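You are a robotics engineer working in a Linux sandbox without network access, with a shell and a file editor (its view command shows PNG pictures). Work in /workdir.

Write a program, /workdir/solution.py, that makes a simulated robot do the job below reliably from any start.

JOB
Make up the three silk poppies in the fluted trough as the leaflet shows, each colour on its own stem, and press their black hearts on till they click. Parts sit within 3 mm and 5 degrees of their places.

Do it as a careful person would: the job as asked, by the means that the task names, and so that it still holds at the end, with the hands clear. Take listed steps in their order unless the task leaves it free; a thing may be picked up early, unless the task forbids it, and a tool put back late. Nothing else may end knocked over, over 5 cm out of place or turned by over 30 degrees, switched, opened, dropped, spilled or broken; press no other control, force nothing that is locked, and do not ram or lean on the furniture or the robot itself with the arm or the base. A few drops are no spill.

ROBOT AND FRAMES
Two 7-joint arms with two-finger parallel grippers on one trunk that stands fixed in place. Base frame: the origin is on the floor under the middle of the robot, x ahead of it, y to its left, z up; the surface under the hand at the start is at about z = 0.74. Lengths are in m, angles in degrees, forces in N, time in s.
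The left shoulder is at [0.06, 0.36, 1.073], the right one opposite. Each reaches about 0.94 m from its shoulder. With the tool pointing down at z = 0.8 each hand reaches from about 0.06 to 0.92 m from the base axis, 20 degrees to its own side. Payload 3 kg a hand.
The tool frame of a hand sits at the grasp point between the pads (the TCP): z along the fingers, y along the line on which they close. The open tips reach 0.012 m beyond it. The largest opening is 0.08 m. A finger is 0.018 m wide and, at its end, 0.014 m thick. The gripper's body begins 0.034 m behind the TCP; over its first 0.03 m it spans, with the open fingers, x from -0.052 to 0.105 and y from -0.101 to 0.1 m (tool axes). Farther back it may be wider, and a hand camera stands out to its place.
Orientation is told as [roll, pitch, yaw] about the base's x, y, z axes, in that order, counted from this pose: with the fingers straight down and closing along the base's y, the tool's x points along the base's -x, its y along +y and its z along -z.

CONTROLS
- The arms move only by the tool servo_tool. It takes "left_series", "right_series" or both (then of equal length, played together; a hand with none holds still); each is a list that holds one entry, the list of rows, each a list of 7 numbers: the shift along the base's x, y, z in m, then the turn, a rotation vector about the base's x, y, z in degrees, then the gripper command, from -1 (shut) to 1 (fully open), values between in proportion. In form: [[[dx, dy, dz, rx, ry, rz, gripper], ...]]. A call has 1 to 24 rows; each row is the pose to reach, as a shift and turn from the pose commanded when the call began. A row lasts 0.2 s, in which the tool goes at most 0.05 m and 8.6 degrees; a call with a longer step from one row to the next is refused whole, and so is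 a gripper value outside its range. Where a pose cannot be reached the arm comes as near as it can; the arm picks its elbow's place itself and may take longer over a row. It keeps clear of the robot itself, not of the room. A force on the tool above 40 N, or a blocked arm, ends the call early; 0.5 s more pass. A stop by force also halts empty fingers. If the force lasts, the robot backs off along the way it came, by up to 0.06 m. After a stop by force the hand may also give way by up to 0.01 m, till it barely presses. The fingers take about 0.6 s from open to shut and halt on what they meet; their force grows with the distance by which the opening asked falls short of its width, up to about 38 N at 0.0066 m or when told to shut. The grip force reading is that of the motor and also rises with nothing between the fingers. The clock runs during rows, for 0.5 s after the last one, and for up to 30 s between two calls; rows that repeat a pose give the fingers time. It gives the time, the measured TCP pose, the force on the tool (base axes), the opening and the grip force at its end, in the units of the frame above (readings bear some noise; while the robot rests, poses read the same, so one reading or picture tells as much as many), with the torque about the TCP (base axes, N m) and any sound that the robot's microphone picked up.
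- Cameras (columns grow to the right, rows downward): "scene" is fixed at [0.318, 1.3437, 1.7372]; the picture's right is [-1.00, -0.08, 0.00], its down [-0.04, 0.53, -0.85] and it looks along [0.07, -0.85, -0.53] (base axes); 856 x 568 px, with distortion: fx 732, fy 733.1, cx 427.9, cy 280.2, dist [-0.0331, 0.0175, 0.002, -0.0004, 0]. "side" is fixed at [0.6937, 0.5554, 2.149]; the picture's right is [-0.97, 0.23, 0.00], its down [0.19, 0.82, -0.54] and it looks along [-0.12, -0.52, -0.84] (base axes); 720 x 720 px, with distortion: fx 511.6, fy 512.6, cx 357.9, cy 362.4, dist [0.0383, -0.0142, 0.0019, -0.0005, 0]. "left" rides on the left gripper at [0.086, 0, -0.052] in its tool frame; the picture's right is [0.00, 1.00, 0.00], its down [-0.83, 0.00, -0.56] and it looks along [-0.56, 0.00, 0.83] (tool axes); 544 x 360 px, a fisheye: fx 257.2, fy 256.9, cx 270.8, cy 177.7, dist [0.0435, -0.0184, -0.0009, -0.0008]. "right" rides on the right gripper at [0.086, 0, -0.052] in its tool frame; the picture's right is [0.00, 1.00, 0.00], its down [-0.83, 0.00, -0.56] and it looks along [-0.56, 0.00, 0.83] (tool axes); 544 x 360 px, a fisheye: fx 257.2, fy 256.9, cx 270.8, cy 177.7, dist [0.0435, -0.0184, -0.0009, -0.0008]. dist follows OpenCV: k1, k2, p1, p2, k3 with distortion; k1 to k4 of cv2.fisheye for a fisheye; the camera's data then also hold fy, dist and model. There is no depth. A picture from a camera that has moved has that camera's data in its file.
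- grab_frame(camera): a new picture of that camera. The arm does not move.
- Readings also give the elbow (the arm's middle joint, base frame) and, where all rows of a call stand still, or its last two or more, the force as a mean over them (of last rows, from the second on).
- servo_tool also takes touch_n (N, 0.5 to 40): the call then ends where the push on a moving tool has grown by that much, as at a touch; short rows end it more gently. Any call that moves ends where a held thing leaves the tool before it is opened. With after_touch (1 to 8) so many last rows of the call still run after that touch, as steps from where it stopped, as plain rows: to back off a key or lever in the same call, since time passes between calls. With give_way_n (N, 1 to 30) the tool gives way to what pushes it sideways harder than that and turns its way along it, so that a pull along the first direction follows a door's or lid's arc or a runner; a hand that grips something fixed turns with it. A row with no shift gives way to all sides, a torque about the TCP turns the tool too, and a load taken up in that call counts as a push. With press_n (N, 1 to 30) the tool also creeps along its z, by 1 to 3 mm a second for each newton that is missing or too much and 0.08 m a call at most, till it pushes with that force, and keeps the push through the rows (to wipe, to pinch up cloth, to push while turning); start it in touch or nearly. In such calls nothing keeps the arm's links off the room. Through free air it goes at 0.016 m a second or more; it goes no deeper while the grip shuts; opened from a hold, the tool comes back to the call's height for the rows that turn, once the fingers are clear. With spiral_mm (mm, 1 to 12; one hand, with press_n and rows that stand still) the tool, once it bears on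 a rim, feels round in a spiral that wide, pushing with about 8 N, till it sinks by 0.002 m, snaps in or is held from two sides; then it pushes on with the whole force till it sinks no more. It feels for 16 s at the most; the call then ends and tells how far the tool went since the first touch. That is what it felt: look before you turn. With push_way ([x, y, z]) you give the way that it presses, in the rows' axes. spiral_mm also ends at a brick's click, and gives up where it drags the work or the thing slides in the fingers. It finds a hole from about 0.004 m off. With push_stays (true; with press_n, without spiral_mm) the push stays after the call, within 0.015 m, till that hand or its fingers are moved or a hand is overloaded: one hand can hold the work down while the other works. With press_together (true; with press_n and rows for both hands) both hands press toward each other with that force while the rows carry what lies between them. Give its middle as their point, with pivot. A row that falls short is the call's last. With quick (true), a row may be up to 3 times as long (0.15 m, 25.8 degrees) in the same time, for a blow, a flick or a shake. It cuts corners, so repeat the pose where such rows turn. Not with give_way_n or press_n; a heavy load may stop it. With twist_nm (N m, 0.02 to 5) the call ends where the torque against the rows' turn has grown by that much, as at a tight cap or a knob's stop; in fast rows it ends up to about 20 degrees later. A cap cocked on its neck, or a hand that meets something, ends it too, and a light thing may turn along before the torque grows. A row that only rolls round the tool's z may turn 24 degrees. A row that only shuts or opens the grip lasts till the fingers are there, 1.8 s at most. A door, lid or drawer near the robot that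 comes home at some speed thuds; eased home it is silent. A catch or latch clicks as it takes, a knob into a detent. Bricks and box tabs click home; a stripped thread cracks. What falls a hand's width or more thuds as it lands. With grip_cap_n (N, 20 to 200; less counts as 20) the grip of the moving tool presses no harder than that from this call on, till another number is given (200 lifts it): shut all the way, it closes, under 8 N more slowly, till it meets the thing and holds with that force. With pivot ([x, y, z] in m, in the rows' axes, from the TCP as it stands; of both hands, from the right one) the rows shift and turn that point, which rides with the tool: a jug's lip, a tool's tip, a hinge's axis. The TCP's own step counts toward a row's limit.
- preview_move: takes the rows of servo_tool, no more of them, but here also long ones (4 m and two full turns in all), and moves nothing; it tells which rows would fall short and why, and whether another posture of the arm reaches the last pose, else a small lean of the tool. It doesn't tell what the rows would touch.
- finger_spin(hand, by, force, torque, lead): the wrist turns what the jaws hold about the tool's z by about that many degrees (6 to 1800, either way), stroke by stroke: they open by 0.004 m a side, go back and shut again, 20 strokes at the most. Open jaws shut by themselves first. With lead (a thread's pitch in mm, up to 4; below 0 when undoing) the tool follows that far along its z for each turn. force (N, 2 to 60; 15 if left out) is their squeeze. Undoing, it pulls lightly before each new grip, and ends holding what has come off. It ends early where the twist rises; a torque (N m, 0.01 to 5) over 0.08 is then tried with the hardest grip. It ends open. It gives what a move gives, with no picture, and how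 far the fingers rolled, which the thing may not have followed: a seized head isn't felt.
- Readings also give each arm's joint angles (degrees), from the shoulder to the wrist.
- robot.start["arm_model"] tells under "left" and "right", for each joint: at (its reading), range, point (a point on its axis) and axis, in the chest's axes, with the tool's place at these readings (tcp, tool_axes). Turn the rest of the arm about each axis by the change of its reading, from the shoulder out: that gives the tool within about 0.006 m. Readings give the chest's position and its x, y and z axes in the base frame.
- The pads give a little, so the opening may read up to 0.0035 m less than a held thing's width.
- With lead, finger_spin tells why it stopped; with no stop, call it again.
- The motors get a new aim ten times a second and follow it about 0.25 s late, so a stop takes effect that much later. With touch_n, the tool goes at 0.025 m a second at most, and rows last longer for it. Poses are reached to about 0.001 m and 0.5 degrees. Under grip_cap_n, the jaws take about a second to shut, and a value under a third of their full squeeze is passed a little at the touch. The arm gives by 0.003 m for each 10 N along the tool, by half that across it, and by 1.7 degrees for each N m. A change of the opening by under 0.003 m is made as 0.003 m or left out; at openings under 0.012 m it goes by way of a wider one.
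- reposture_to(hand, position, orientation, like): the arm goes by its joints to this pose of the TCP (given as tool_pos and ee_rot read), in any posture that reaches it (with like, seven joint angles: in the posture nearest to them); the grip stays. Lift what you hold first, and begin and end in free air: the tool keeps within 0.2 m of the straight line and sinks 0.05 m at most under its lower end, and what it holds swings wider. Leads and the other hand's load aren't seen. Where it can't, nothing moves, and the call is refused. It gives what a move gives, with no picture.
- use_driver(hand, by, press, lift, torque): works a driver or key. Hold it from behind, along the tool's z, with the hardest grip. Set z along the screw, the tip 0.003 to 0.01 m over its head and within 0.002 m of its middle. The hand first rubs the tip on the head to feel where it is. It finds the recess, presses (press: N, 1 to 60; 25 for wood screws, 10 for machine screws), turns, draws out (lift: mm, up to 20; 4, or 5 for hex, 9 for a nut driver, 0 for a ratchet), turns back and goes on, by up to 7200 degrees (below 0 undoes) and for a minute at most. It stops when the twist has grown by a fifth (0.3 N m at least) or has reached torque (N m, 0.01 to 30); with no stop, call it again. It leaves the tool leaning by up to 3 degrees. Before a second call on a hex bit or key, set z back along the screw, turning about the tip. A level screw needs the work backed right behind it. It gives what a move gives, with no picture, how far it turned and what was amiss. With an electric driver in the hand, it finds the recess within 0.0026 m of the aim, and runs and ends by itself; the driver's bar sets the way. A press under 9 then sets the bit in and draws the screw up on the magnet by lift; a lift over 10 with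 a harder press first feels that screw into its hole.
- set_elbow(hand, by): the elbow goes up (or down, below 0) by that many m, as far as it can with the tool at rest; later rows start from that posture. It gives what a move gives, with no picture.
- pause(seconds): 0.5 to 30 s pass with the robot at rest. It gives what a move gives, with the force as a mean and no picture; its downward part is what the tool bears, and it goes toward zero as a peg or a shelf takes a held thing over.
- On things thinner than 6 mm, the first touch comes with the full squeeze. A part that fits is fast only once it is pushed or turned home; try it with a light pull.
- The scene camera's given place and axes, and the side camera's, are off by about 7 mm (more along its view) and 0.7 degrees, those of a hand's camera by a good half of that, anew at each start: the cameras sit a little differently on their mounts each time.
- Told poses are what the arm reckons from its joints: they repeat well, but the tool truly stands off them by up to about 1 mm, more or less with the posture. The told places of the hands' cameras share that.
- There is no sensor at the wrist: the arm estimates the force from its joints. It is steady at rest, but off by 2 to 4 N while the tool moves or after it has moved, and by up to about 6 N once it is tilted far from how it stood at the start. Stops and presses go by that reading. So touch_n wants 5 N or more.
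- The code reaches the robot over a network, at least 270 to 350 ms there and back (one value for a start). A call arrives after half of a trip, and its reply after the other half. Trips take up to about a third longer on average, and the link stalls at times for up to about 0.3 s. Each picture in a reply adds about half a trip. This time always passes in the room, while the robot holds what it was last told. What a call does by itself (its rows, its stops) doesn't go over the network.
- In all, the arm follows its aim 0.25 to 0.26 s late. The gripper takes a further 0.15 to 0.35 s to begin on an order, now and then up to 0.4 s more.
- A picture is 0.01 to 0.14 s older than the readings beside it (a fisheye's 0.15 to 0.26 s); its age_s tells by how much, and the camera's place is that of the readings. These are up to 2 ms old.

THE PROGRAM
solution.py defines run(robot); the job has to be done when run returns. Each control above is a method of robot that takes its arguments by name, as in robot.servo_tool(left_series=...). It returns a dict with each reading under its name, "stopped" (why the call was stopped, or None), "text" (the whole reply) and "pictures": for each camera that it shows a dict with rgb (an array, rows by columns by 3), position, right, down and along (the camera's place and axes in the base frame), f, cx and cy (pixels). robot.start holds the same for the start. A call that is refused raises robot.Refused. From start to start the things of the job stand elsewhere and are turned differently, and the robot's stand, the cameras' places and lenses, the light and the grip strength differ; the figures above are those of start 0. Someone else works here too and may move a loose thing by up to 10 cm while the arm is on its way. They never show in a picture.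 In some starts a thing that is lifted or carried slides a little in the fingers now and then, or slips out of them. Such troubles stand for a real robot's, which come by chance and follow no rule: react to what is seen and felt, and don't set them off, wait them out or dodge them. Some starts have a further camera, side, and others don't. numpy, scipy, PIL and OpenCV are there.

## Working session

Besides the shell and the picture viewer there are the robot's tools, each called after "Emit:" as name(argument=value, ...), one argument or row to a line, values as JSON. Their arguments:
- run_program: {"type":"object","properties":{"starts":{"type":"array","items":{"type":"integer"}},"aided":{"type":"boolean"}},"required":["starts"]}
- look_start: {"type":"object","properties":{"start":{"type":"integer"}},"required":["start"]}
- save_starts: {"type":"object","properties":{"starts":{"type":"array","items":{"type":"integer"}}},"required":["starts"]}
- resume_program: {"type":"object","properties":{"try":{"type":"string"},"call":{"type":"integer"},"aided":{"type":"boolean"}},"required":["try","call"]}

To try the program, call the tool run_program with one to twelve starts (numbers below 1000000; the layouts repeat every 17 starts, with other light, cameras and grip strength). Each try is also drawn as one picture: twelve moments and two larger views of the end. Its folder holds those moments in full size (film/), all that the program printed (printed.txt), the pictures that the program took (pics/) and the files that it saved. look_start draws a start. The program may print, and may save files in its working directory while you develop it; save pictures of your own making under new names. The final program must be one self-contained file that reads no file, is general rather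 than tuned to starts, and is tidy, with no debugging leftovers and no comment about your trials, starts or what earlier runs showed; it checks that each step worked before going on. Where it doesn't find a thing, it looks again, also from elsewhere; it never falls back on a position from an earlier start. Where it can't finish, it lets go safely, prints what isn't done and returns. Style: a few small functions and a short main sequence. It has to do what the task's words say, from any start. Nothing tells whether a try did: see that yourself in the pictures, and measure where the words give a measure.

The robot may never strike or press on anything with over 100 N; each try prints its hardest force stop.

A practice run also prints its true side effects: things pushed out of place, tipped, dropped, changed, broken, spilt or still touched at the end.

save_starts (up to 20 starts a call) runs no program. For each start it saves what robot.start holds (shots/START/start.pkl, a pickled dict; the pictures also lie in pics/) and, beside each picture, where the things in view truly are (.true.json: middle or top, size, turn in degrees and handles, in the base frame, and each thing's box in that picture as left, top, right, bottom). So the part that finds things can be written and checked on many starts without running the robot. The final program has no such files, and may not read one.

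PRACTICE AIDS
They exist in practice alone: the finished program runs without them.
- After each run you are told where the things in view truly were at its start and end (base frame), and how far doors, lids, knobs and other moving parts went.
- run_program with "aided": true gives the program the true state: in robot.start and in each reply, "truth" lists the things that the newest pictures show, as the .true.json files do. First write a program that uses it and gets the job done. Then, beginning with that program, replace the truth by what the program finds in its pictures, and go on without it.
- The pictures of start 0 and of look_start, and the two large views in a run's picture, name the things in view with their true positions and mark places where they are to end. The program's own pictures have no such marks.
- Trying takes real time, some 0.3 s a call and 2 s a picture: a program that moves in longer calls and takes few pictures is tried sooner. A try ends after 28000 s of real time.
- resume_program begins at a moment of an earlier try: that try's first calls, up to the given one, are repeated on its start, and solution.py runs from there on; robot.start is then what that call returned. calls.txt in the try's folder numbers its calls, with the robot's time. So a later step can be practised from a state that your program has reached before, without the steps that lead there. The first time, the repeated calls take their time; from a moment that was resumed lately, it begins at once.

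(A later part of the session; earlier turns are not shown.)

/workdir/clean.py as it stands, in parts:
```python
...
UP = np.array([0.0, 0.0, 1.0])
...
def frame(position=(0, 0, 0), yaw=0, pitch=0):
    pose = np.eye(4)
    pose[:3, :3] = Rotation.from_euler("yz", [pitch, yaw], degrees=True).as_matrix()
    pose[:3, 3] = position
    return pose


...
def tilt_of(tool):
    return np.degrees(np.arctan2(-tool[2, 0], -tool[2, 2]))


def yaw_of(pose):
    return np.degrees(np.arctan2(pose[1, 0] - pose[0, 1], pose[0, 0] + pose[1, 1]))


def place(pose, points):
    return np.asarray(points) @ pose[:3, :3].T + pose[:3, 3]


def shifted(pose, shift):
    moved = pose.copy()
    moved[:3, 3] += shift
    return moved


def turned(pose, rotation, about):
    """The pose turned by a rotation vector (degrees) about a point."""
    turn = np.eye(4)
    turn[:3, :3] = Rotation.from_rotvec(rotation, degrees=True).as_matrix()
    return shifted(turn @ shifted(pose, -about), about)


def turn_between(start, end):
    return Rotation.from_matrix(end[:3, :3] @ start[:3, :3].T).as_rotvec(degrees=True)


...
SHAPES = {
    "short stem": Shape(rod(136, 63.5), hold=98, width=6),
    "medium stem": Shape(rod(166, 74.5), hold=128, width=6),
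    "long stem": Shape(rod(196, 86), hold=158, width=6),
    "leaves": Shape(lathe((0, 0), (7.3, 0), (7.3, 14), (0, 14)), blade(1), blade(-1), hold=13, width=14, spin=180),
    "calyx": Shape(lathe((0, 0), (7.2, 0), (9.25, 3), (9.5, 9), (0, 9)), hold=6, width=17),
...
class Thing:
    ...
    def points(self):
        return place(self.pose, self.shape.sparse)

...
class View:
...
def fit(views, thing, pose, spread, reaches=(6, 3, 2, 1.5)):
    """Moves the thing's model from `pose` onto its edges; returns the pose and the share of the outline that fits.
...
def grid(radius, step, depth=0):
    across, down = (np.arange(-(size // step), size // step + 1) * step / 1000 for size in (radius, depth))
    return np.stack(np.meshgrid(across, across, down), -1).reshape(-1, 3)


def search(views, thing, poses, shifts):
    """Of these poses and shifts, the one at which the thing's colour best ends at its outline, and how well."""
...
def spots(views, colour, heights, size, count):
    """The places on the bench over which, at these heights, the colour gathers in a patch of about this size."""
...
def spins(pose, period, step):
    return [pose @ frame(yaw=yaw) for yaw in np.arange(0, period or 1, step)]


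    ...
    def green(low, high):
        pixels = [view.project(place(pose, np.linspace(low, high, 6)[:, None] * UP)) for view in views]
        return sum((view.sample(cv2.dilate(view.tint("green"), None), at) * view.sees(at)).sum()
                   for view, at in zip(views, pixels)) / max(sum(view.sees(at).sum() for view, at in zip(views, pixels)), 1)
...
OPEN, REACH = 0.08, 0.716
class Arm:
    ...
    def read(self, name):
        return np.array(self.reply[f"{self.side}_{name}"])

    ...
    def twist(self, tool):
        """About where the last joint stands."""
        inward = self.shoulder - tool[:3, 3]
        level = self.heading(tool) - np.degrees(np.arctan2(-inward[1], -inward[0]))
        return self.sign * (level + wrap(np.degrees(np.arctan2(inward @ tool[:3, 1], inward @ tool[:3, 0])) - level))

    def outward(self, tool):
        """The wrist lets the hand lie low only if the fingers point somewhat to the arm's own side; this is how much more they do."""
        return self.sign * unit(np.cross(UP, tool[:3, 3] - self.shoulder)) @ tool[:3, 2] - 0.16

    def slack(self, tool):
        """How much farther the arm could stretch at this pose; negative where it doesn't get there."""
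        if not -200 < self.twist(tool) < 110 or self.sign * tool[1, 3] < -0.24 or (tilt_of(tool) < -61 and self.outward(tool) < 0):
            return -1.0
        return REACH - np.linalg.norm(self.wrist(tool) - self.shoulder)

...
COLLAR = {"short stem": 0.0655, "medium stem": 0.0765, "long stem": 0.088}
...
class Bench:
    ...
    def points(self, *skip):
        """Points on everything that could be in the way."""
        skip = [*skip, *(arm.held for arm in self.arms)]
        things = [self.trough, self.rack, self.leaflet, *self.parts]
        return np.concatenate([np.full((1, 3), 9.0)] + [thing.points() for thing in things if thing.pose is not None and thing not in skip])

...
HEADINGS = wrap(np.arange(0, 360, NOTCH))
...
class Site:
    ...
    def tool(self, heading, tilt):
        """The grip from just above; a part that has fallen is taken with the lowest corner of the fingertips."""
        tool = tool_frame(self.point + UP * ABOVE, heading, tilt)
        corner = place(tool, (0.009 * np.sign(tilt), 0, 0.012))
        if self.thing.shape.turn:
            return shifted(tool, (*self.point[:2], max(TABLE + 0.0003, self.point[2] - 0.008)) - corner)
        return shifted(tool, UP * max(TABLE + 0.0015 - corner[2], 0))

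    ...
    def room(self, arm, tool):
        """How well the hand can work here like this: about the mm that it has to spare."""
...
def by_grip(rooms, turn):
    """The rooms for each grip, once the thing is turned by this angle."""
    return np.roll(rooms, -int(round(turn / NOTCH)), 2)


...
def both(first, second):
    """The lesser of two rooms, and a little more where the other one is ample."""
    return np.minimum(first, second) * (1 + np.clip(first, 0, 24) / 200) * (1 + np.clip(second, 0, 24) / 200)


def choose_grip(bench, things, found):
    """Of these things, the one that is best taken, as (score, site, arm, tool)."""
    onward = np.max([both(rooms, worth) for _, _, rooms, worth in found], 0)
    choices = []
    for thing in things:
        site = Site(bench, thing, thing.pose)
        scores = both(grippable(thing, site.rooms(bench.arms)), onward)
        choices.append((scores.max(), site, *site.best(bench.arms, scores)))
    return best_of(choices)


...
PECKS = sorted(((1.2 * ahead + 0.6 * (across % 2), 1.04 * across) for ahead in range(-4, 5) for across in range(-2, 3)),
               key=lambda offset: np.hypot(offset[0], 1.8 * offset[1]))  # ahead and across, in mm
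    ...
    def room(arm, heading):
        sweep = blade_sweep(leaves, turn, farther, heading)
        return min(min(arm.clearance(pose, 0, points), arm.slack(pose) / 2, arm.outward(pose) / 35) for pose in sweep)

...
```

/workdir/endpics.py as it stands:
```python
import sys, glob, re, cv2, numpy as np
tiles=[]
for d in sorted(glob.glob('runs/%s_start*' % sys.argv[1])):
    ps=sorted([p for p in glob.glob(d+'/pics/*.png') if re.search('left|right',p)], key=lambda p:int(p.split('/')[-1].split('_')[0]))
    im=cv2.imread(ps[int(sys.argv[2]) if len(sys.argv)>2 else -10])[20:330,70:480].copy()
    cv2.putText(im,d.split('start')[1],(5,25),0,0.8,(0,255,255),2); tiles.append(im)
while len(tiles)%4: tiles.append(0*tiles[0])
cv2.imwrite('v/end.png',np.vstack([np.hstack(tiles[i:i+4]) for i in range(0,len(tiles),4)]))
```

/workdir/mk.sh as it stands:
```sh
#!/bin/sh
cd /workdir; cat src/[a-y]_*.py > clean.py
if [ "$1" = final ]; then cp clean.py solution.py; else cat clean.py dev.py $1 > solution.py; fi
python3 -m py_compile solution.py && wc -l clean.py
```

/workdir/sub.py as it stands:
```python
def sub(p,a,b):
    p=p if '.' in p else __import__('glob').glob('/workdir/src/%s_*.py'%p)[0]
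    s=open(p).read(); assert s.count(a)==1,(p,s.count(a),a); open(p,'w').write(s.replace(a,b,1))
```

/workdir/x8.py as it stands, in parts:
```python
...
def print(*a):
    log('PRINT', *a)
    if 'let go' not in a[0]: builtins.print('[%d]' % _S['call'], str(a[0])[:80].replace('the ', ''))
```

View /workdir/v/end.png

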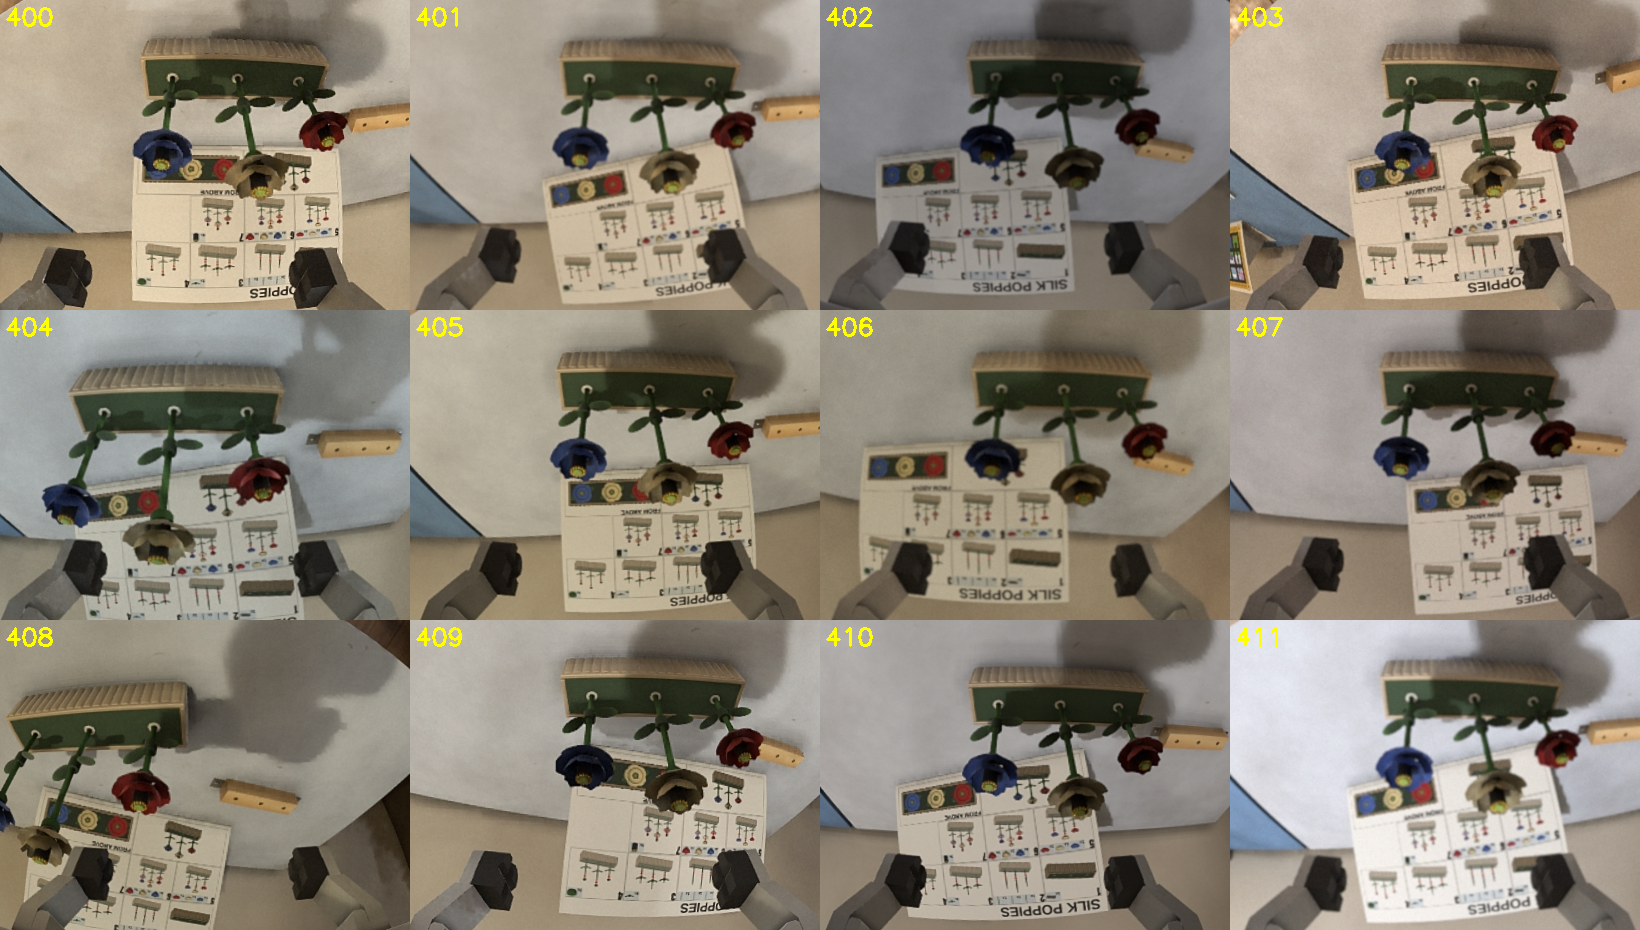

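```bash
cd /workdir && python3 - <<'EOF'
import ast,re,collections
src=open('clean.py').read(); t=ast.parse(src)
names=collections.Counter(re.findall(r'[A-Za-z_][A-Za-z_0-9]*',src))
defs=set()
for n in ast.walk(t):
    if isinstance(n,(ast.FunctionDef,ast.ClassDef)): defs.add(n.name)
    if isinstance(n,ast.Name) and isinstance(n.ctx,ast.Store): defs.add(n.id)
    if isinstance(n,ast.Attribute) and isinstance(n.ctx,ast.Store): defs.add(n.attr)
    if isinstance(n,(ast.Import,ast.ImportFrom)):
        for a in n.names: defs.add(a.asname or a.name)
print([d for d in defs if names[d]<2])
# unused locals / args
for f in ast.walk(t):
    if isinstance(f,ast.FunctionDef):
        st={n.id for n in ast.walk(f) if isinstance(n,ast.Name) and isinstance(n.ctx,ast.Store)}|{a.arg for a in f.args.args}
        ld={n.id for n in ast.walk(f) if isinstance(n,ast.Name) and isinstance(n.ctx,ast.Load)}
        u=st-ld-{'_','self'}
        if u: print(f.name,u)
for i,l in enumerate(src.split('\n'),1):
    if len(l)>125: print(i,len(l),l.strip()[:200])
EOF
```

```text
['run']
110 131 return np.stack([side * (6 + 29.7 * out), 15.6 * across * np.sqrt(out - out ** 2), 5.1 + 10.6 * out + 1 - 2 * across ** 2], -1)
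127 130 ring = [(x, ys[0]) for x in xs] + [(xs[-1], y) for y in ys] + [(x, ys[-1]) for x in xs[::-1]] + [(xs[0], y) for y in ys[::-1]]
129 126 return np.array([np.insert(np.array(rim), 2, z, 1) for rim, z in [(lid, zs[0]), *((ring, z) for z in zs), (lid, zs[-1])]])
182 129 grids = [place(frame(pitch=angle) @ frame(yaw=90 * (kind == "leaves")), grid - hold * UP) for grid in SHAPES[kind].grids]
348 133 step = np.linalg.solve(slopes.T @ (slopes * weights[:, None]) + np.eye(7), slopes.T @ (weights * offsets) - [*change, 0])
443 131 return green(stem.shape.height - 0.018, stem.shape.height - 0.006) - green(stem.shape.height + 0.008, stem.shape.height + 0.02)
460 138 return np.concatenate([spots(views, colour, [shape.middle[2]], min(SHAPES[thing.kind].width, shape.width), 14) for colour in colours])
481 134 pose, _ = search(views, thing, [pose @ frame(-shape.middle * (1, 1, 0)) for pose in spins(frame(seed), shape.spin, step)], shifts)
487 127 return max(((likeness(views, thing, pose), share, pose) for pose, share in fits), key=lambda result: result[0] + result[1])
531 127 return turned(pose, Rotation.from_euler("xyz", self.read("ee_rot"), degrees=True).as_rotvec(degrees=True), pose[:3, 3])
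542 126 first, last = (frame(yaw=-heading) @ shifted(pose, -pose[:3, 3]) for heading, pose in zip(headings, (start, end)))
545 136 poses += [frame(start[:3, 3] + share * shift, np.interp(share, (0, 1), headings)) @ turned(first, turn * share, np.zeros(3))
554 130 rows = [[*(pose - self.pose)[:3, 3].tolist(), *turn_between(self.pose, pose).tolist(), float(2 * self.gap / OPEN - 1)]
578 127 orientation=self.read("ee_rot").tolist(), like=[*joints[:3], 90, *joints[4:]])
621 134 """The wrist lets the hand lie low only if the fingers point somewhat to the arm's own side; this is how much more they do."""
626 131 if not -200 < self.twist(tool) < 110 or self.sign * tool[1, 3] < -0.24 or (tilt_of(tool) < -61 and self.outward(tool) < 0):
671 137 return self.stem if step == "stem" else step, self.colour if step in ("ring", "cup") else "black" if step == "heart" else "green"
719 140 return np.concatenate([np.full((1, 3), 9.0)] + [thing.points() for thing in things if thing.pose is not None and thing not in skip])
773 129 alike = [other for other in (self.rack, self.trough, *self.loose) if other.colour == thing.colour and other is not thing]
877 131 sides = [tool_frame((0.82, arm.sign * y, 1.05), -70 * arm.sign, -10) for y in (0.33 + sideways, 0.17 + sideways) if astray]
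934 143 clear = min(clear, *(min(arm.clearance(pose, opening, self.points), arm.slack(pose) + 0.024) for pose in self.lookouts(arm, tool)))
985 128 found += [(station, yaw, by_grip(rooms, yaw), 0.45 * np.minimum(by_grip(rooms, yaw), onward).max()) for yaw in HEADINGS]
990 127 """Ways to lay a fallen stem across the trough, with its top standing out to the front where it can be gripped as usual."""
997 141 found.append((site, yaw_of(site.pose), None, min(onward, 1000 * clear - 10) * (1 - abs(along) * abs(yaw + 90) / 5 - 2 * abs(along))))
1038 146 for arm, side, tilt in itertools.product(bench.arms, (0, 180), (-30, -10, 10, 30) if abs(up - COLLAR[stem.kind] + 0.004) > 0.019 else ()):
1045 127 return max((both(way[0].room(arm, way[0].pose @ np.linalg.inv(stem.pose) @ tool), way[3]) for way in found), default=0)
1050 126 """The best way to look at a thing from close by, as (score, site, arm, tool); after a look in vain, from another side."""
1084 131 onward = max(station.room(arm, frame(station.pose[:3, 3], yaw) @ upright) for station in stations for yaw in HEADINGS[::2])
1117 127 SLIDES = sorted((np.array([x, y, 0]) / 100 for x in range(-12, 5, 2) for y in range(-14, 15, 2) if x or y), key=np.linalg.norm)
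1159 129 pose, _ = search(views, thing, [turned(pose, (0, angle, 0), middle) for angle in set(np.linspace(-swing, swing, 21))], drops)
1175 126 pose, share = fit(views, thing, before, (0.3, 0.3, 0.3, 1, 3, 0) if is_stem else (0.03, 0.3, 0.7, 0.3, 0.2, 2 * spin))
1349 135 rounds = [0.62 * np.array(PECKS[:count]) for count in (9, 25)] if arm.held.kind == "leaves" else [PECKS[:3], PECKS[:9], PECKS[:19]]
1402 126 pose, _ = search(views, model, spins(shifted(seat, UP * proud), model.shape.spin, 6), grid(4, 1.3, 8 if proud else 4))
1447 135 tool[:3, 3] = place(heart.pose, UP * heart.shape.height) - tool[:3, :3] @ (np.interp(tilt_of(tool), (0, 10), (0, 0.007)), 0, 0.012)
1579 131 """Turns the part that went on last the way that the leaflet shows. Leaves lie too low for the hand, but turn with the stem."""
1590 126 """Follows the leaflet's steps. A part can still creep round on its stem, so it is turned just before the next goes on."""
```

```bash
cd /workdir && cp clean.py bak/clean_052.py && cat > wrapl.py <<'EOF'
import glob
def rep(old, new):
    hits=[p for p in glob.glob('src/*.py') if old in open(p).read()]
    assert len(hits)==1 and open(hits[0]).read().count(old)==1, (old,hits)
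    s=open(hits[0]).read(); open(hits[0],'w').write(s.replace(old,new))
def brk(head, tail, indent):
    rep(head+' '+tail, head+'\n'+' '*indent+tail)
brk('15.6 * across * np.sqrt(out - out ** 2),', '5.1 + 10.6 * out', 21)
rep('ring = [(x, ys[0]) for x in xs] + [(xs[-1], y) for y in ys] + [(x, ys[-1]) for x in xs[::-1]] + [(xs[0], y) for y in ys[::-1]]',
    'ring = ([(x, ys[0]) for x in xs] + [(xs[-1], y) for y in ys]\n            + [(x, ys[-1]) for x in xs[::-1]] + [(xs[0], y) for y in ys[::-1]])')
brk('np.insert(np.array(rim), 2, z, 1)', 'for rim, z in', 21)
brk('grid - hold * UP)', 'for grid in SHAPES[kind].grids]', 17)
brk('weights[:, None]) + np.eye(7),', 'slopes.T @ (weights * offsets)', 35)
rep('return green(stem.shape.height - 0.018, stem.shape.height - 0.006) - green(stem.shape.height + 0.008, stem.shape.height + 0.02)',
    'top = stem.shape.height\n    return green(top - 0.018, top - 0.006) - green(top + 0.008, top + 0.02)')
rep('return np.concatenate([spots(views, colour, [shape.middle[2]], min(SHAPES[thing.kind].width, shape.width), 14) for colour in colours])',
    'size = min(SHAPES[thing.kind].width, shape.width)\n    return np.concatenate([spots(views, colour, [shape.middle[2]], size, 14) for colour in colours])')
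rep('pose, _ = search(views, thing, [pose @ frame(-shape.middle * (1, 1, 0)) for pose in spins(frame(seed), shape.spin, step)], shifts)',
    'centred = [pose @ frame(-shape.middle * (1, 1, 0)) for pose in spins(frame(seed), shape.spin, step)]\n    pose, _ = search(views, thing, centred, shifts)')
brk('share, pose) for pose, share in fits),', 'key=lambda result: result[0] + result[1])', 15)
rep('return turned(pose, Rotation.from_euler("xyz", self.read("ee_rot"), degrees=True).as_rotvec(degrees=True), pose[:3, 3])',
    'turn = Rotation.from_euler("xyz", self.read("ee_rot"), degrees=True)\n        return turned(pose, turn.as_rotvec(degrees=True), pose[:3, 3])')
brk('shifted(pose, -pose[:3, 3])', 'for heading, pose in zip(', 27)
rep('np.interp(share, (0, 1), headings)) @ turned(first, turn * share, np.zeros(3))\n                      for share in', 'np.interp(share, (0, 1), headings))\n                      @ turned(first, turn * share, np.zeros(3)) for share in')
rep('turn_between(self.pose, pose).tolist(), float(2 * self.gap / OPEN - 1)]\n                    for pose in', 'turn_between(self.pose, pose).tolist(),\n                     float(2 * self.gap / OPEN - 1)] for pose in')
brk('orientation=self.read("ee_rot").tolist(),', 'like=[', 49)
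brk("somewhat to the arm's own side;", 'this is how much more', 8)
rep('if not -200 < self.twist(tool) < 110 or self.sign * tool[1, 3] < -0.24 or (tilt_of(tool) < -61 and self.outward(tool) < 0):',
    'too_low = tilt_of(tool) < -61 and self.outward(tool) < 0\n        if too_low or not -200 < self.twist(tool) < 110 or self.sign * tool[1, 3] < -0.24:')
rep('return self.stem if step == "stem" else step, self.colour if step in ("ring", "cup") else "black" if step == "heart" else "green"',
    'colour = self.colour if step in ("ring", "cup") else "black" if step == "heart" else "green"\n        return self.stem if step == "stem" else step, colour')
rep('return np.concatenate([np.full((1, 3), 9.0)] + [thing.points() for thing in things if thing.pose is not None and thing not in skip])',
    'clouds = [thing.points() for thing in things if thing.pose is not None and thing not in skip]\n        return np.concatenate([np.full((1, 3), 9.0), *clouds])')
brk('(self.rack, self.trough, *self.loose)', 'if other.colour == thing.colour', 17)
brk('-70 * arm.sign, -10)', 'for y in (0.33', 17)
brk('arm.slack(pose) + 0.024)', 'for pose in self.lookouts', 33)
brk('by_grip(rooms, yaw), onward).max())', 'for yaw in HEADINGS]', 18)
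rep('with its top standing out to the front where it can be gripped as usual."""', 'with its top standing out to the front to be gripped as usual."""')
rep('found.append((site, yaw_of(site.pose), None, min(onward, 1000 * clear - 10) * (1 - abs(along) * abs(yaw + 90) / 5 - 2 * abs(along))))',
    'steady = 1 - abs(along) * abs(yaw + 90) / 5 - 2 * abs(along)\n        found.append((site, yaw_of(site.pose), None, min(onward, 1000 * clear - 10) * steady))')
rep('for arm, side, tilt in itertools.product(bench.arms, (0, 180), (-30, -10, 10, 30) if abs(up - COLLAR[stem.kind] + 0.004) > 0.019 else ()):',
    'tilts = (-30, -10, 10, 30) if abs(up - COLLAR[stem.kind] + 0.004) > 0.019 else ()\n        for arm, side, tilt in itertools.product(bench.arms, (0, 180), tilts):')
rep('return max((both(way[0].room(arm, way[0].pose @ np.linalg.inv(stem.pose) @ tool), way[3]) for way in found), default=0)',
    'return max((both(way[0].room(arm, way[0].pose @ np.linalg.inv(stem.pose) @ tool), way[3]) for way in found),\n                   default=0)')
rep('as (score, site, arm, tool); after a look in vain, from another side."""', 'as (score, site, arm, tool).\n    After a look in vain, it is from another side."""')
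brk('frame(station.pose[:3, 3], yaw) @ upright)', 'for station in stations for yaw', 21)
brk('for y in range(-14, 15, 2) if x or y),', 'key=np.linalg.norm)', 16)
rep('pose, _ = search(views, thing, [turned(pose, (0, angle, 0), middle) for angle in set(np.linspace(-swing, swing, 21))], drops)',
    'swung = [turned(pose, (0, angle, 0), middle) for angle in set(np.linspace(-swing, swing, 21))]\n    pose, _ = search(views, thing, swung, drops)')
rep('pose, share = fit(views, thing, before, (0.3, 0.3, 0.3, 1, 3, 0) if is_stem else (0.03, 0.3, 0.7, 0.3, 0.2, 2 * spin))',
    'spread = (0.3, 0.3, 0.3, 1, 3, 0) if is_stem else (0.03, 0.3, 0.7, 0.3, 0.2, 2 * spin)\n        pose, share = fit(views, thing, before, spread)')
rep('rounds = [0.62 * np.array(PECKS[:count]) for count in (9, 25)] if arm.held.kind == "leaves" else [PECKS[:3], PECKS[:9], PECKS[:19]]',
    'rounds = ([0.62 * np.array(PECKS[:count]) for count in (9, 25)] if arm.held.kind == "leaves"\n              else [PECKS[:3], PECKS[:9], PECKS[:19]])')
rep('pose, _ = search(views, model, spins(shifted(seat, UP * proud), model.shape.spin, 6), grid(4, 1.3, 8 if proud else 4))',
    'turns = spins(shifted(seat, UP * proud), model.shape.spin, 6)\n        pose, _ = search(views, model, turns, grid(4, 1.3, 8 if proud else 4))')
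rep('tool[:3, 3] = place(heart.pose, UP * heart.shape.height) - tool[:3, :3] @ (np.interp(tilt_of(tool), (0, 10), (0, 0.007)), 0, 0.012)',
    'edge = (np.interp(tilt_of(tool), (0, 10), (0, 0.007)), 0, 0.012)\n    tool[:3, 3] = place(heart.pose, UP * heart.shape.height) - tool[:3, :3] @ edge')
brk('the way that the leaflet shows.', 'Leaves lie too low', 4)
brk("Follows the leaflet's steps.", 'A part can still creep', 4)
EOF
python3 wrapl.py && ./mk.sh final && diff bak/clean_052.py clean.py; awk '{ if (length($0) > 125) print NR": "length($0) }' clean.py
```

```text
1672 clean.py
110c110,111
<     return np.stack([side * (6 + 29.7 * out), 15.6 * across * np.sqrt(out - out ** 2), 5.1 + 10.6 * out + 1 - 2 * across ** 2], -1)
---
>     return np.stack([side * (6 + 29.7 * out), 15.6 * across * np.sqrt(out - out ** 2),
>                      5.1 + 10.6 * out + 1 - 2 * across ** 2], -1)
127c128,129
<     ring = [(x, ys[0]) for x in xs] + [(xs[-1], y) for y in ys] + [(x, ys[-1]) for x in xs[::-1]] + [(xs[0], y) for y in ys[::-1]]
---
>     ring = ([(x, ys[0]) for x in xs] + [(xs[-1], y) for y in ys]
>             + [(x, ys[-1]) for x in xs[::-1]] + [(xs[0], y) for y in ys[::-1]])
129c131,132
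<     return np.array([np.insert(np.array(rim), 2, z, 1) for rim, z in [(lid, zs[0]), *((ring, z) for z in zs), (lid, zs[-1])]])
---
>     return np.array([np.insert(np.array(rim), 2, z, 1)
>                      for rim, z in [(lid, zs[0]), *((ring, z) for z in zs), (lid, zs[-1])]])
182c185,186
<         grids = [place(frame(pitch=angle) @ frame(yaw=90 * (kind == "leaves")), grid - hold * UP) for grid in SHAPES[kind].grids]
---
>         grids = [place(frame(pitch=angle) @ frame(yaw=90 * (kind == "leaves")), grid - hold * UP)
>                  for grid in SHAPES[kind].grids]
348c352,353
<             step = np.linalg.solve(slopes.T @ (slopes * weights[:, None]) + np.eye(7), slopes.T @ (weights * offsets) - [*change, 0])
---
>             step = np.linalg.solve(slopes.T @ (slopes * weights[:, None]) + np.eye(7),
>                                    slopes.T @ (weights * offsets) - [*change, 0])
443c448,449
<     return green(stem.shape.height - 0.018, stem.shape.height - 0.006) - green(stem.shape.height + 0.008, stem.shape.height + 0.02)
---
>     top = stem.shape.height
>     return green(top - 0.018, top - 0.006) - green(top + 0.008, top + 0.02)
460c466,467
<     return np.concatenate([spots(views, colour, [shape.middle[2]], min(SHAPES[thing.kind].width, shape.width), 14) for colour in colours])
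---
>     size = min(SHAPES[thing.kind].width, shape.width)
>     return np.concatenate([spots(views, colour, [shape.middle[2]], size, 14) for colour in colours])
481c488,489
<     pose, _ = search(views, thing, [pose @ frame(-shape.middle * (1, 1, 0)) for pose in spins(frame(seed), shape.spin, step)], shifts)
---
>     centred = [pose @ frame(-shape.middle * (1, 1, 0)) for pose in spins(frame(seed), shape.spin, step)]
>     pose, _ = search(views, thing, centred, shifts)
487c495,496
<     return max(((likeness(views, thing, pose), share, pose) for pose, share in fits), key=lambda result: result[0] + result[1])
---
>     return max(((likeness(views, thing, pose), share, pose) for pose, share in fits),
>                key=lambda result: result[0] + result[1])
531c540,541
<         return turned(pose, Rotation.from_euler("xyz", self.read("ee_rot"), degrees=True).as_rotvec(degrees=True), pose[:3, 3])
---
>         turn = Rotation.from_euler("xyz", self.read("ee_rot"), degrees=True)
>         return turned(pose, turn.as_rotvec(degrees=True), pose[:3, 3])
542c552,553
<             first, last = (frame(yaw=-heading) @ shifted(pose, -pose[:3, 3]) for heading, pose in zip(headings, (start, end)))
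---
>             first, last = (frame(yaw=-heading) @ shifted(pose, -pose[:3, 3])
>                            for heading, pose in zip(headings, (start, end)))
545,546c556,557
<             poses += [frame(start[:3, 3] + share * shift, np.interp(share, (0, 1), headings)) @ turned(first, turn * share, np.zeros(3))
<                       for share in np.arange(1, count + 1) / count]
---
>             poses += [frame(start[:3, 3] + share * shift, np.interp(share, (0, 1), headings))
>                       @ turned(first, turn * share, np.zeros(3)) for share in np.arange(1, count + 1) / count]
554,555c565,566
<             rows = [[*(pose - self.pose)[:3, 3].tolist(), *turn_between(self.pose, pose).tolist(), float(2 * self.gap / OPEN - 1)]
<                     for pose in poses[first:first + 22]]
---
>             rows = [[*(pose - self.pose)[:3, 3].tolist(), *turn_between(self.pose, pose).tolist(),
>                      float(2 * self.gap / OPEN - 1)] for pose in poses[first:first + 22]]
578c589,590
<                                                  orientation=self.read("ee_rot").tolist(), like=[*joints[:3], 90, *joints[4:]])
---
>                                                  orientation=self.read("ee_rot").tolist(),
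>                                                  like=[*joints[:3], 90, *joints[4:]])
621c633,634
<         """The wrist lets the hand lie low only if the fingers point somewhat to the arm's own side; this is how much more they do."""
---
>         """The wrist lets the hand lie low only if the fingers point somewhat to the arm's own side;
>         this is how much more they do."""
626c639,640
<         if not -200 < self.twist(tool) < 110 or self.sign * tool[1, 3] < -0.24 or (tilt_of(tool) < -61 and self.outward(tool) < 0):
---
>         too_low = tilt_of(tool) < -61 and self.outward(tool) < 0
>         if too_low or not -200 < self.twist(tool) < 110 or self.sign * tool[1, 3] < -0.24:
671c685,686
<         return self.stem if step == "stem" else step, self.colour if step in ("ring", "cup") else "black" if step == "heart" else "green"
---
>         colour = self.colour if step in ("ring", "cup") else "black" if step == "heart" else "green"
>         return self.stem if step == "stem" else step, colour
719c734,735
<         return np.concatenate([np.full((1, 3), 9.0)] + [thing.points() for thing in things if thing.pose is not None and thing not in skip])
---
>         clouds = [thing.points() for thing in things if thing.pose is not None and thing not in skip]
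>         return np.concatenate([np.full((1, 3), 9.0), *clouds])
773c789,790
<         alike = [other for other in (self.rack, self.trough, *self.loose) if other.colour == thing.colour and other is not thing]
---
>         alike = [other for other in (self.rack, self.trough, *self.loose)
>                  if other.colour == thing.colour and other is not thing]
877c894,895
<         sides = [tool_frame((0.82, arm.sign * y, 1.05), -70 * arm.sign, -10) for y in (0.33 + sideways, 0.17 + sideways) if astray]
---
>         sides = [tool_frame((0.82, arm.sign * y, 1.05), -70 * arm.sign, -10)
>                  for y in (0.33 + sideways, 0.17 + sideways) if astray]
934c952,953
<             clear = min(clear, *(min(arm.clearance(pose, opening, self.points), arm.slack(pose) + 0.024) for pose in self.lookouts(arm, tool)))
---
>             clear = min(clear, *(min(arm.clearance(pose, opening, self.points), arm.slack(pose) + 0.024)
>                                  for pose in self.lookouts(arm, tool)))
985c1004,1005
<         found += [(station, yaw, by_grip(rooms, yaw), 0.45 * np.minimum(by_grip(rooms, yaw), onward).max()) for yaw in HEADINGS]
---
>         found += [(station, yaw, by_grip(rooms, yaw), 0.45 * np.minimum(by_grip(rooms, yaw), onward).max())
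>                   for yaw in HEADINGS]
990c1010
<     """Ways to lay a fallen stem across the trough, with its top standing out to the front where it can be gripped as usual."""
---
>     """Ways to lay a fallen stem across the trough, with its top standing out to the front to be gripped as usual."""
997c1017,1018
<         found.append((site, yaw_of(site.pose), None, min(onward, 1000 * clear - 10) * (1 - abs(along) * abs(yaw + 90) / 5 - 2 * abs(along))))
---
>         steady = 1 - abs(along) * abs(yaw + 90) / 5 - 2 * abs(along)
>         found.append((site, yaw_of(site.pose), None, min(onward, 1000 * clear - 10) * steady))
1038c1059,1060
<         for arm, side, tilt in itertools.product(bench.arms, (0, 180), (-30, -10, 10, 30) if abs(up - COLLAR[stem.kind] + 0.004) > 0.019 else ()):
---
>         tilts = (-30, -10, 10, 30) if abs(up - COLLAR[stem.kind] + 0.004) > 0.019 else ()
>         for arm, side, tilt in itertools.product(bench.arms, (0, 180), tilts):
1045c1067,1068
<         return max((both(way[0].room(arm, way[0].pose @ np.linalg.inv(stem.pose) @ tool), way[3]) for way in found), default=0)
---
>         return max((both(way[0].room(arm, way[0].pose @ np.linalg.inv(stem.pose) @ tool), way[3]) for way in found),
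>                    default=0)
1050c1073,1074
<     """The best way to look at a thing from close by, as (score, site, arm, tool); after a look in vain, from another side."""
---
>     """The best way to look at a thing from close by, as (score, site, arm, tool).
>     After a look in vain, it is from another side."""
1084c1108,1109
<         onward = max(station.room(arm, frame(station.pose[:3, 3], yaw) @ upright) for station in stations for yaw in HEADINGS[::2])
---
>         onward = max(station.room(arm, frame(station.pose[:3, 3], yaw) @ upright)
>                      for station in stations for yaw in HEADINGS[::2])
1117c1142,1143
< SLIDES = sorted((np.array([x, y, 0]) / 100 for x in range(-12, 5, 2) for y in range(-14, 15, 2) if x or y), key=np.linalg.norm)
---
> SLIDES = sorted((np.array([x, y, 0]) / 100 for x in range(-12, 5, 2) for y in range(-14, 15, 2) if x or y),
>                 key=np.linalg.norm)
1159c1185,1186
<     pose, _ = search(views, thing, [turned(pose, (0, angle, 0), middle) for angle in set(np.linspace(-swing, swing, 21))], drops)
---
>     swung = [turned(pose, (0, angle, 0), middle) for angle in set(np.linspace(-swing, swing, 21))]
>     pose, _ = search(views, thing, swung, drops)
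1175c1202,1203
<         pose, share = fit(views, thing, before, (0.3, 0.3, 0.3, 1, 3, 0) if is_stem else (0.03, 0.3, 0.7, 0.3, 0.2, 2 * spin))
---
>         spread = (0.3, 0.3, 0.3, 1, 3, 0) if is_stem else (0.03, 0.3, 0.7, 0.3, 0.2, 2 * spin)
>         pose, share = fit(views, thing, before, spread)
1349c1377,1378
<     rounds = [0.62 * np.array(PECKS[:count]) for count in (9, 25)] if arm.held.kind == "leaves" else [PECKS[:3], PECKS[:9], PECKS[:19]]
---
>     rounds = ([0.62 * np.array(PECKS[:count]) for count in (9, 25)] if arm.held.kind == "leaves"
>               else [PECKS[:3], PECKS[:9], PECKS[:19]])
1402c1431,1432
<         pose, _ = search(views, model, spins(shifted(seat, UP * proud), model.shape.spin, 6), grid(4, 1.3, 8 if proud else 4))
---
>         turns = spins(shifted(seat, UP * proud), model.shape.spin, 6)
>         pose, _ = search(views, model, turns, grid(4, 1.3, 8 if proud else 4))
1447c1477,1478
<     tool[:3, 3] = place(heart.pose, UP * heart.shape.height) - tool[:3, :3] @ (np.interp(tilt_of(tool), (0, 10), (0, 0.007)), 0, 0.012)
---
>     edge = (np.interp(tilt_of(tool), (0, 10), (0, 0.007)), 0, 0.012)
>     tool[:3, 3] = place(heart.pose, UP * heart.shape.height) - tool[:3, :3] @ edge
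1579c1610,1611
<     """Turns the part that went on last the way that the leaflet shows. Leaves lie too low for the hand, but turn with the stem."""
---
>     """Turns the part that went on last the way that the leaflet shows.
>     Leaves lie too low for the hand, but turn with the stem."""
1590c1622,1623
<     """Follows the leaflet's steps. A part can still creep round on its stem, so it is turned just before the next goes on."""
---
>     """Follows the leaflet's steps.
>     A part can still creep round on its stem, so it is turned just before the next goes on."""
```

```bash
cd /workdir && grep -l Traceback runs/*/printed.txt runs/*/log.txt 2>/dev/null; for f in $(grep -l Traceback runs/*/log.txt 2>/dev/null); do echo $f; grep -E "Error" $f | tail -1 | cut -c1-150; done; cmp clean.py solution.py && echo same
```

```text
runs/021_start3/printed.txt
runs/021_start9/printed.txt
runs/023_start3/printed.txt
runs/024_start6/printed.txt
runs/029_start210/printed.txt
runs/030_start210/printed.txt
runs/031_start210/printed.txt
runs/021_start3/log.txt
runs/021_start9/log.txt
runs/023_start3/log.txt
runs/024_start6/log.txt
runs/029_start210/log.txt
runs/030_start210/log.txt
runs/031_start210/log.txt
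runs/044_start365/log.txt
runs/051_start399/log.txt
runs/021_start3/log.txt
KeyError: 'left_finger_gap'
runs/021_start9/log.txt
KeyError: 'left_finger_gap'
runs/023_start3/log.txt
runs/024_start6/log.txt
runs/029_start210/log.txt
runs/030_start210/log.txt
runs/031_start210/log.txt
runs/044_start365/log.txt
RuntimeError: dev watchdog
runs/051_start399/log.txt
RuntimeError: dev watchdog
same
```

```bash
cd /workdir && python3 - <<'EOF'
from sub import sub
sub('j', 'except (Trouble, bench.robot.Refused) as trouble:', 'except (Trouble, bench.robot.Refused, ValueError, cv2.error) as trouble:')
EOF
./mk.sh final && cp -r src bak/src_ctx13 && cp solution.py bak/final_053.py && tail -20 solution.py
```

```text
1672 clean.py
            slide(bench, shift)


def withdraw(bench):
    """Leaves nothing in the hands and takes them clear."""
    lift_clear(bench)
    if arm := bench.holder():
        put(bench, arm, ways_aside(bench, arm.held))
    for arm in bench.arms:
        travel(bench, arm, rest_pose(arm))


def run(robot):
    bench = Bench(robot)
    if persist(bench, "looking over the bench", survey):
        assemble(bench)
        persist(bench, "sliding the trough back", slide_home, attempts=3)
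        for flower in 2 * [flower for flower in bench.flowers if flower.has("heart")]:
            persist(bench, f"finishing the {flower}", finish, flower, attempts=3)
    persist(bench, "taking the hands clear", withdraw)
```

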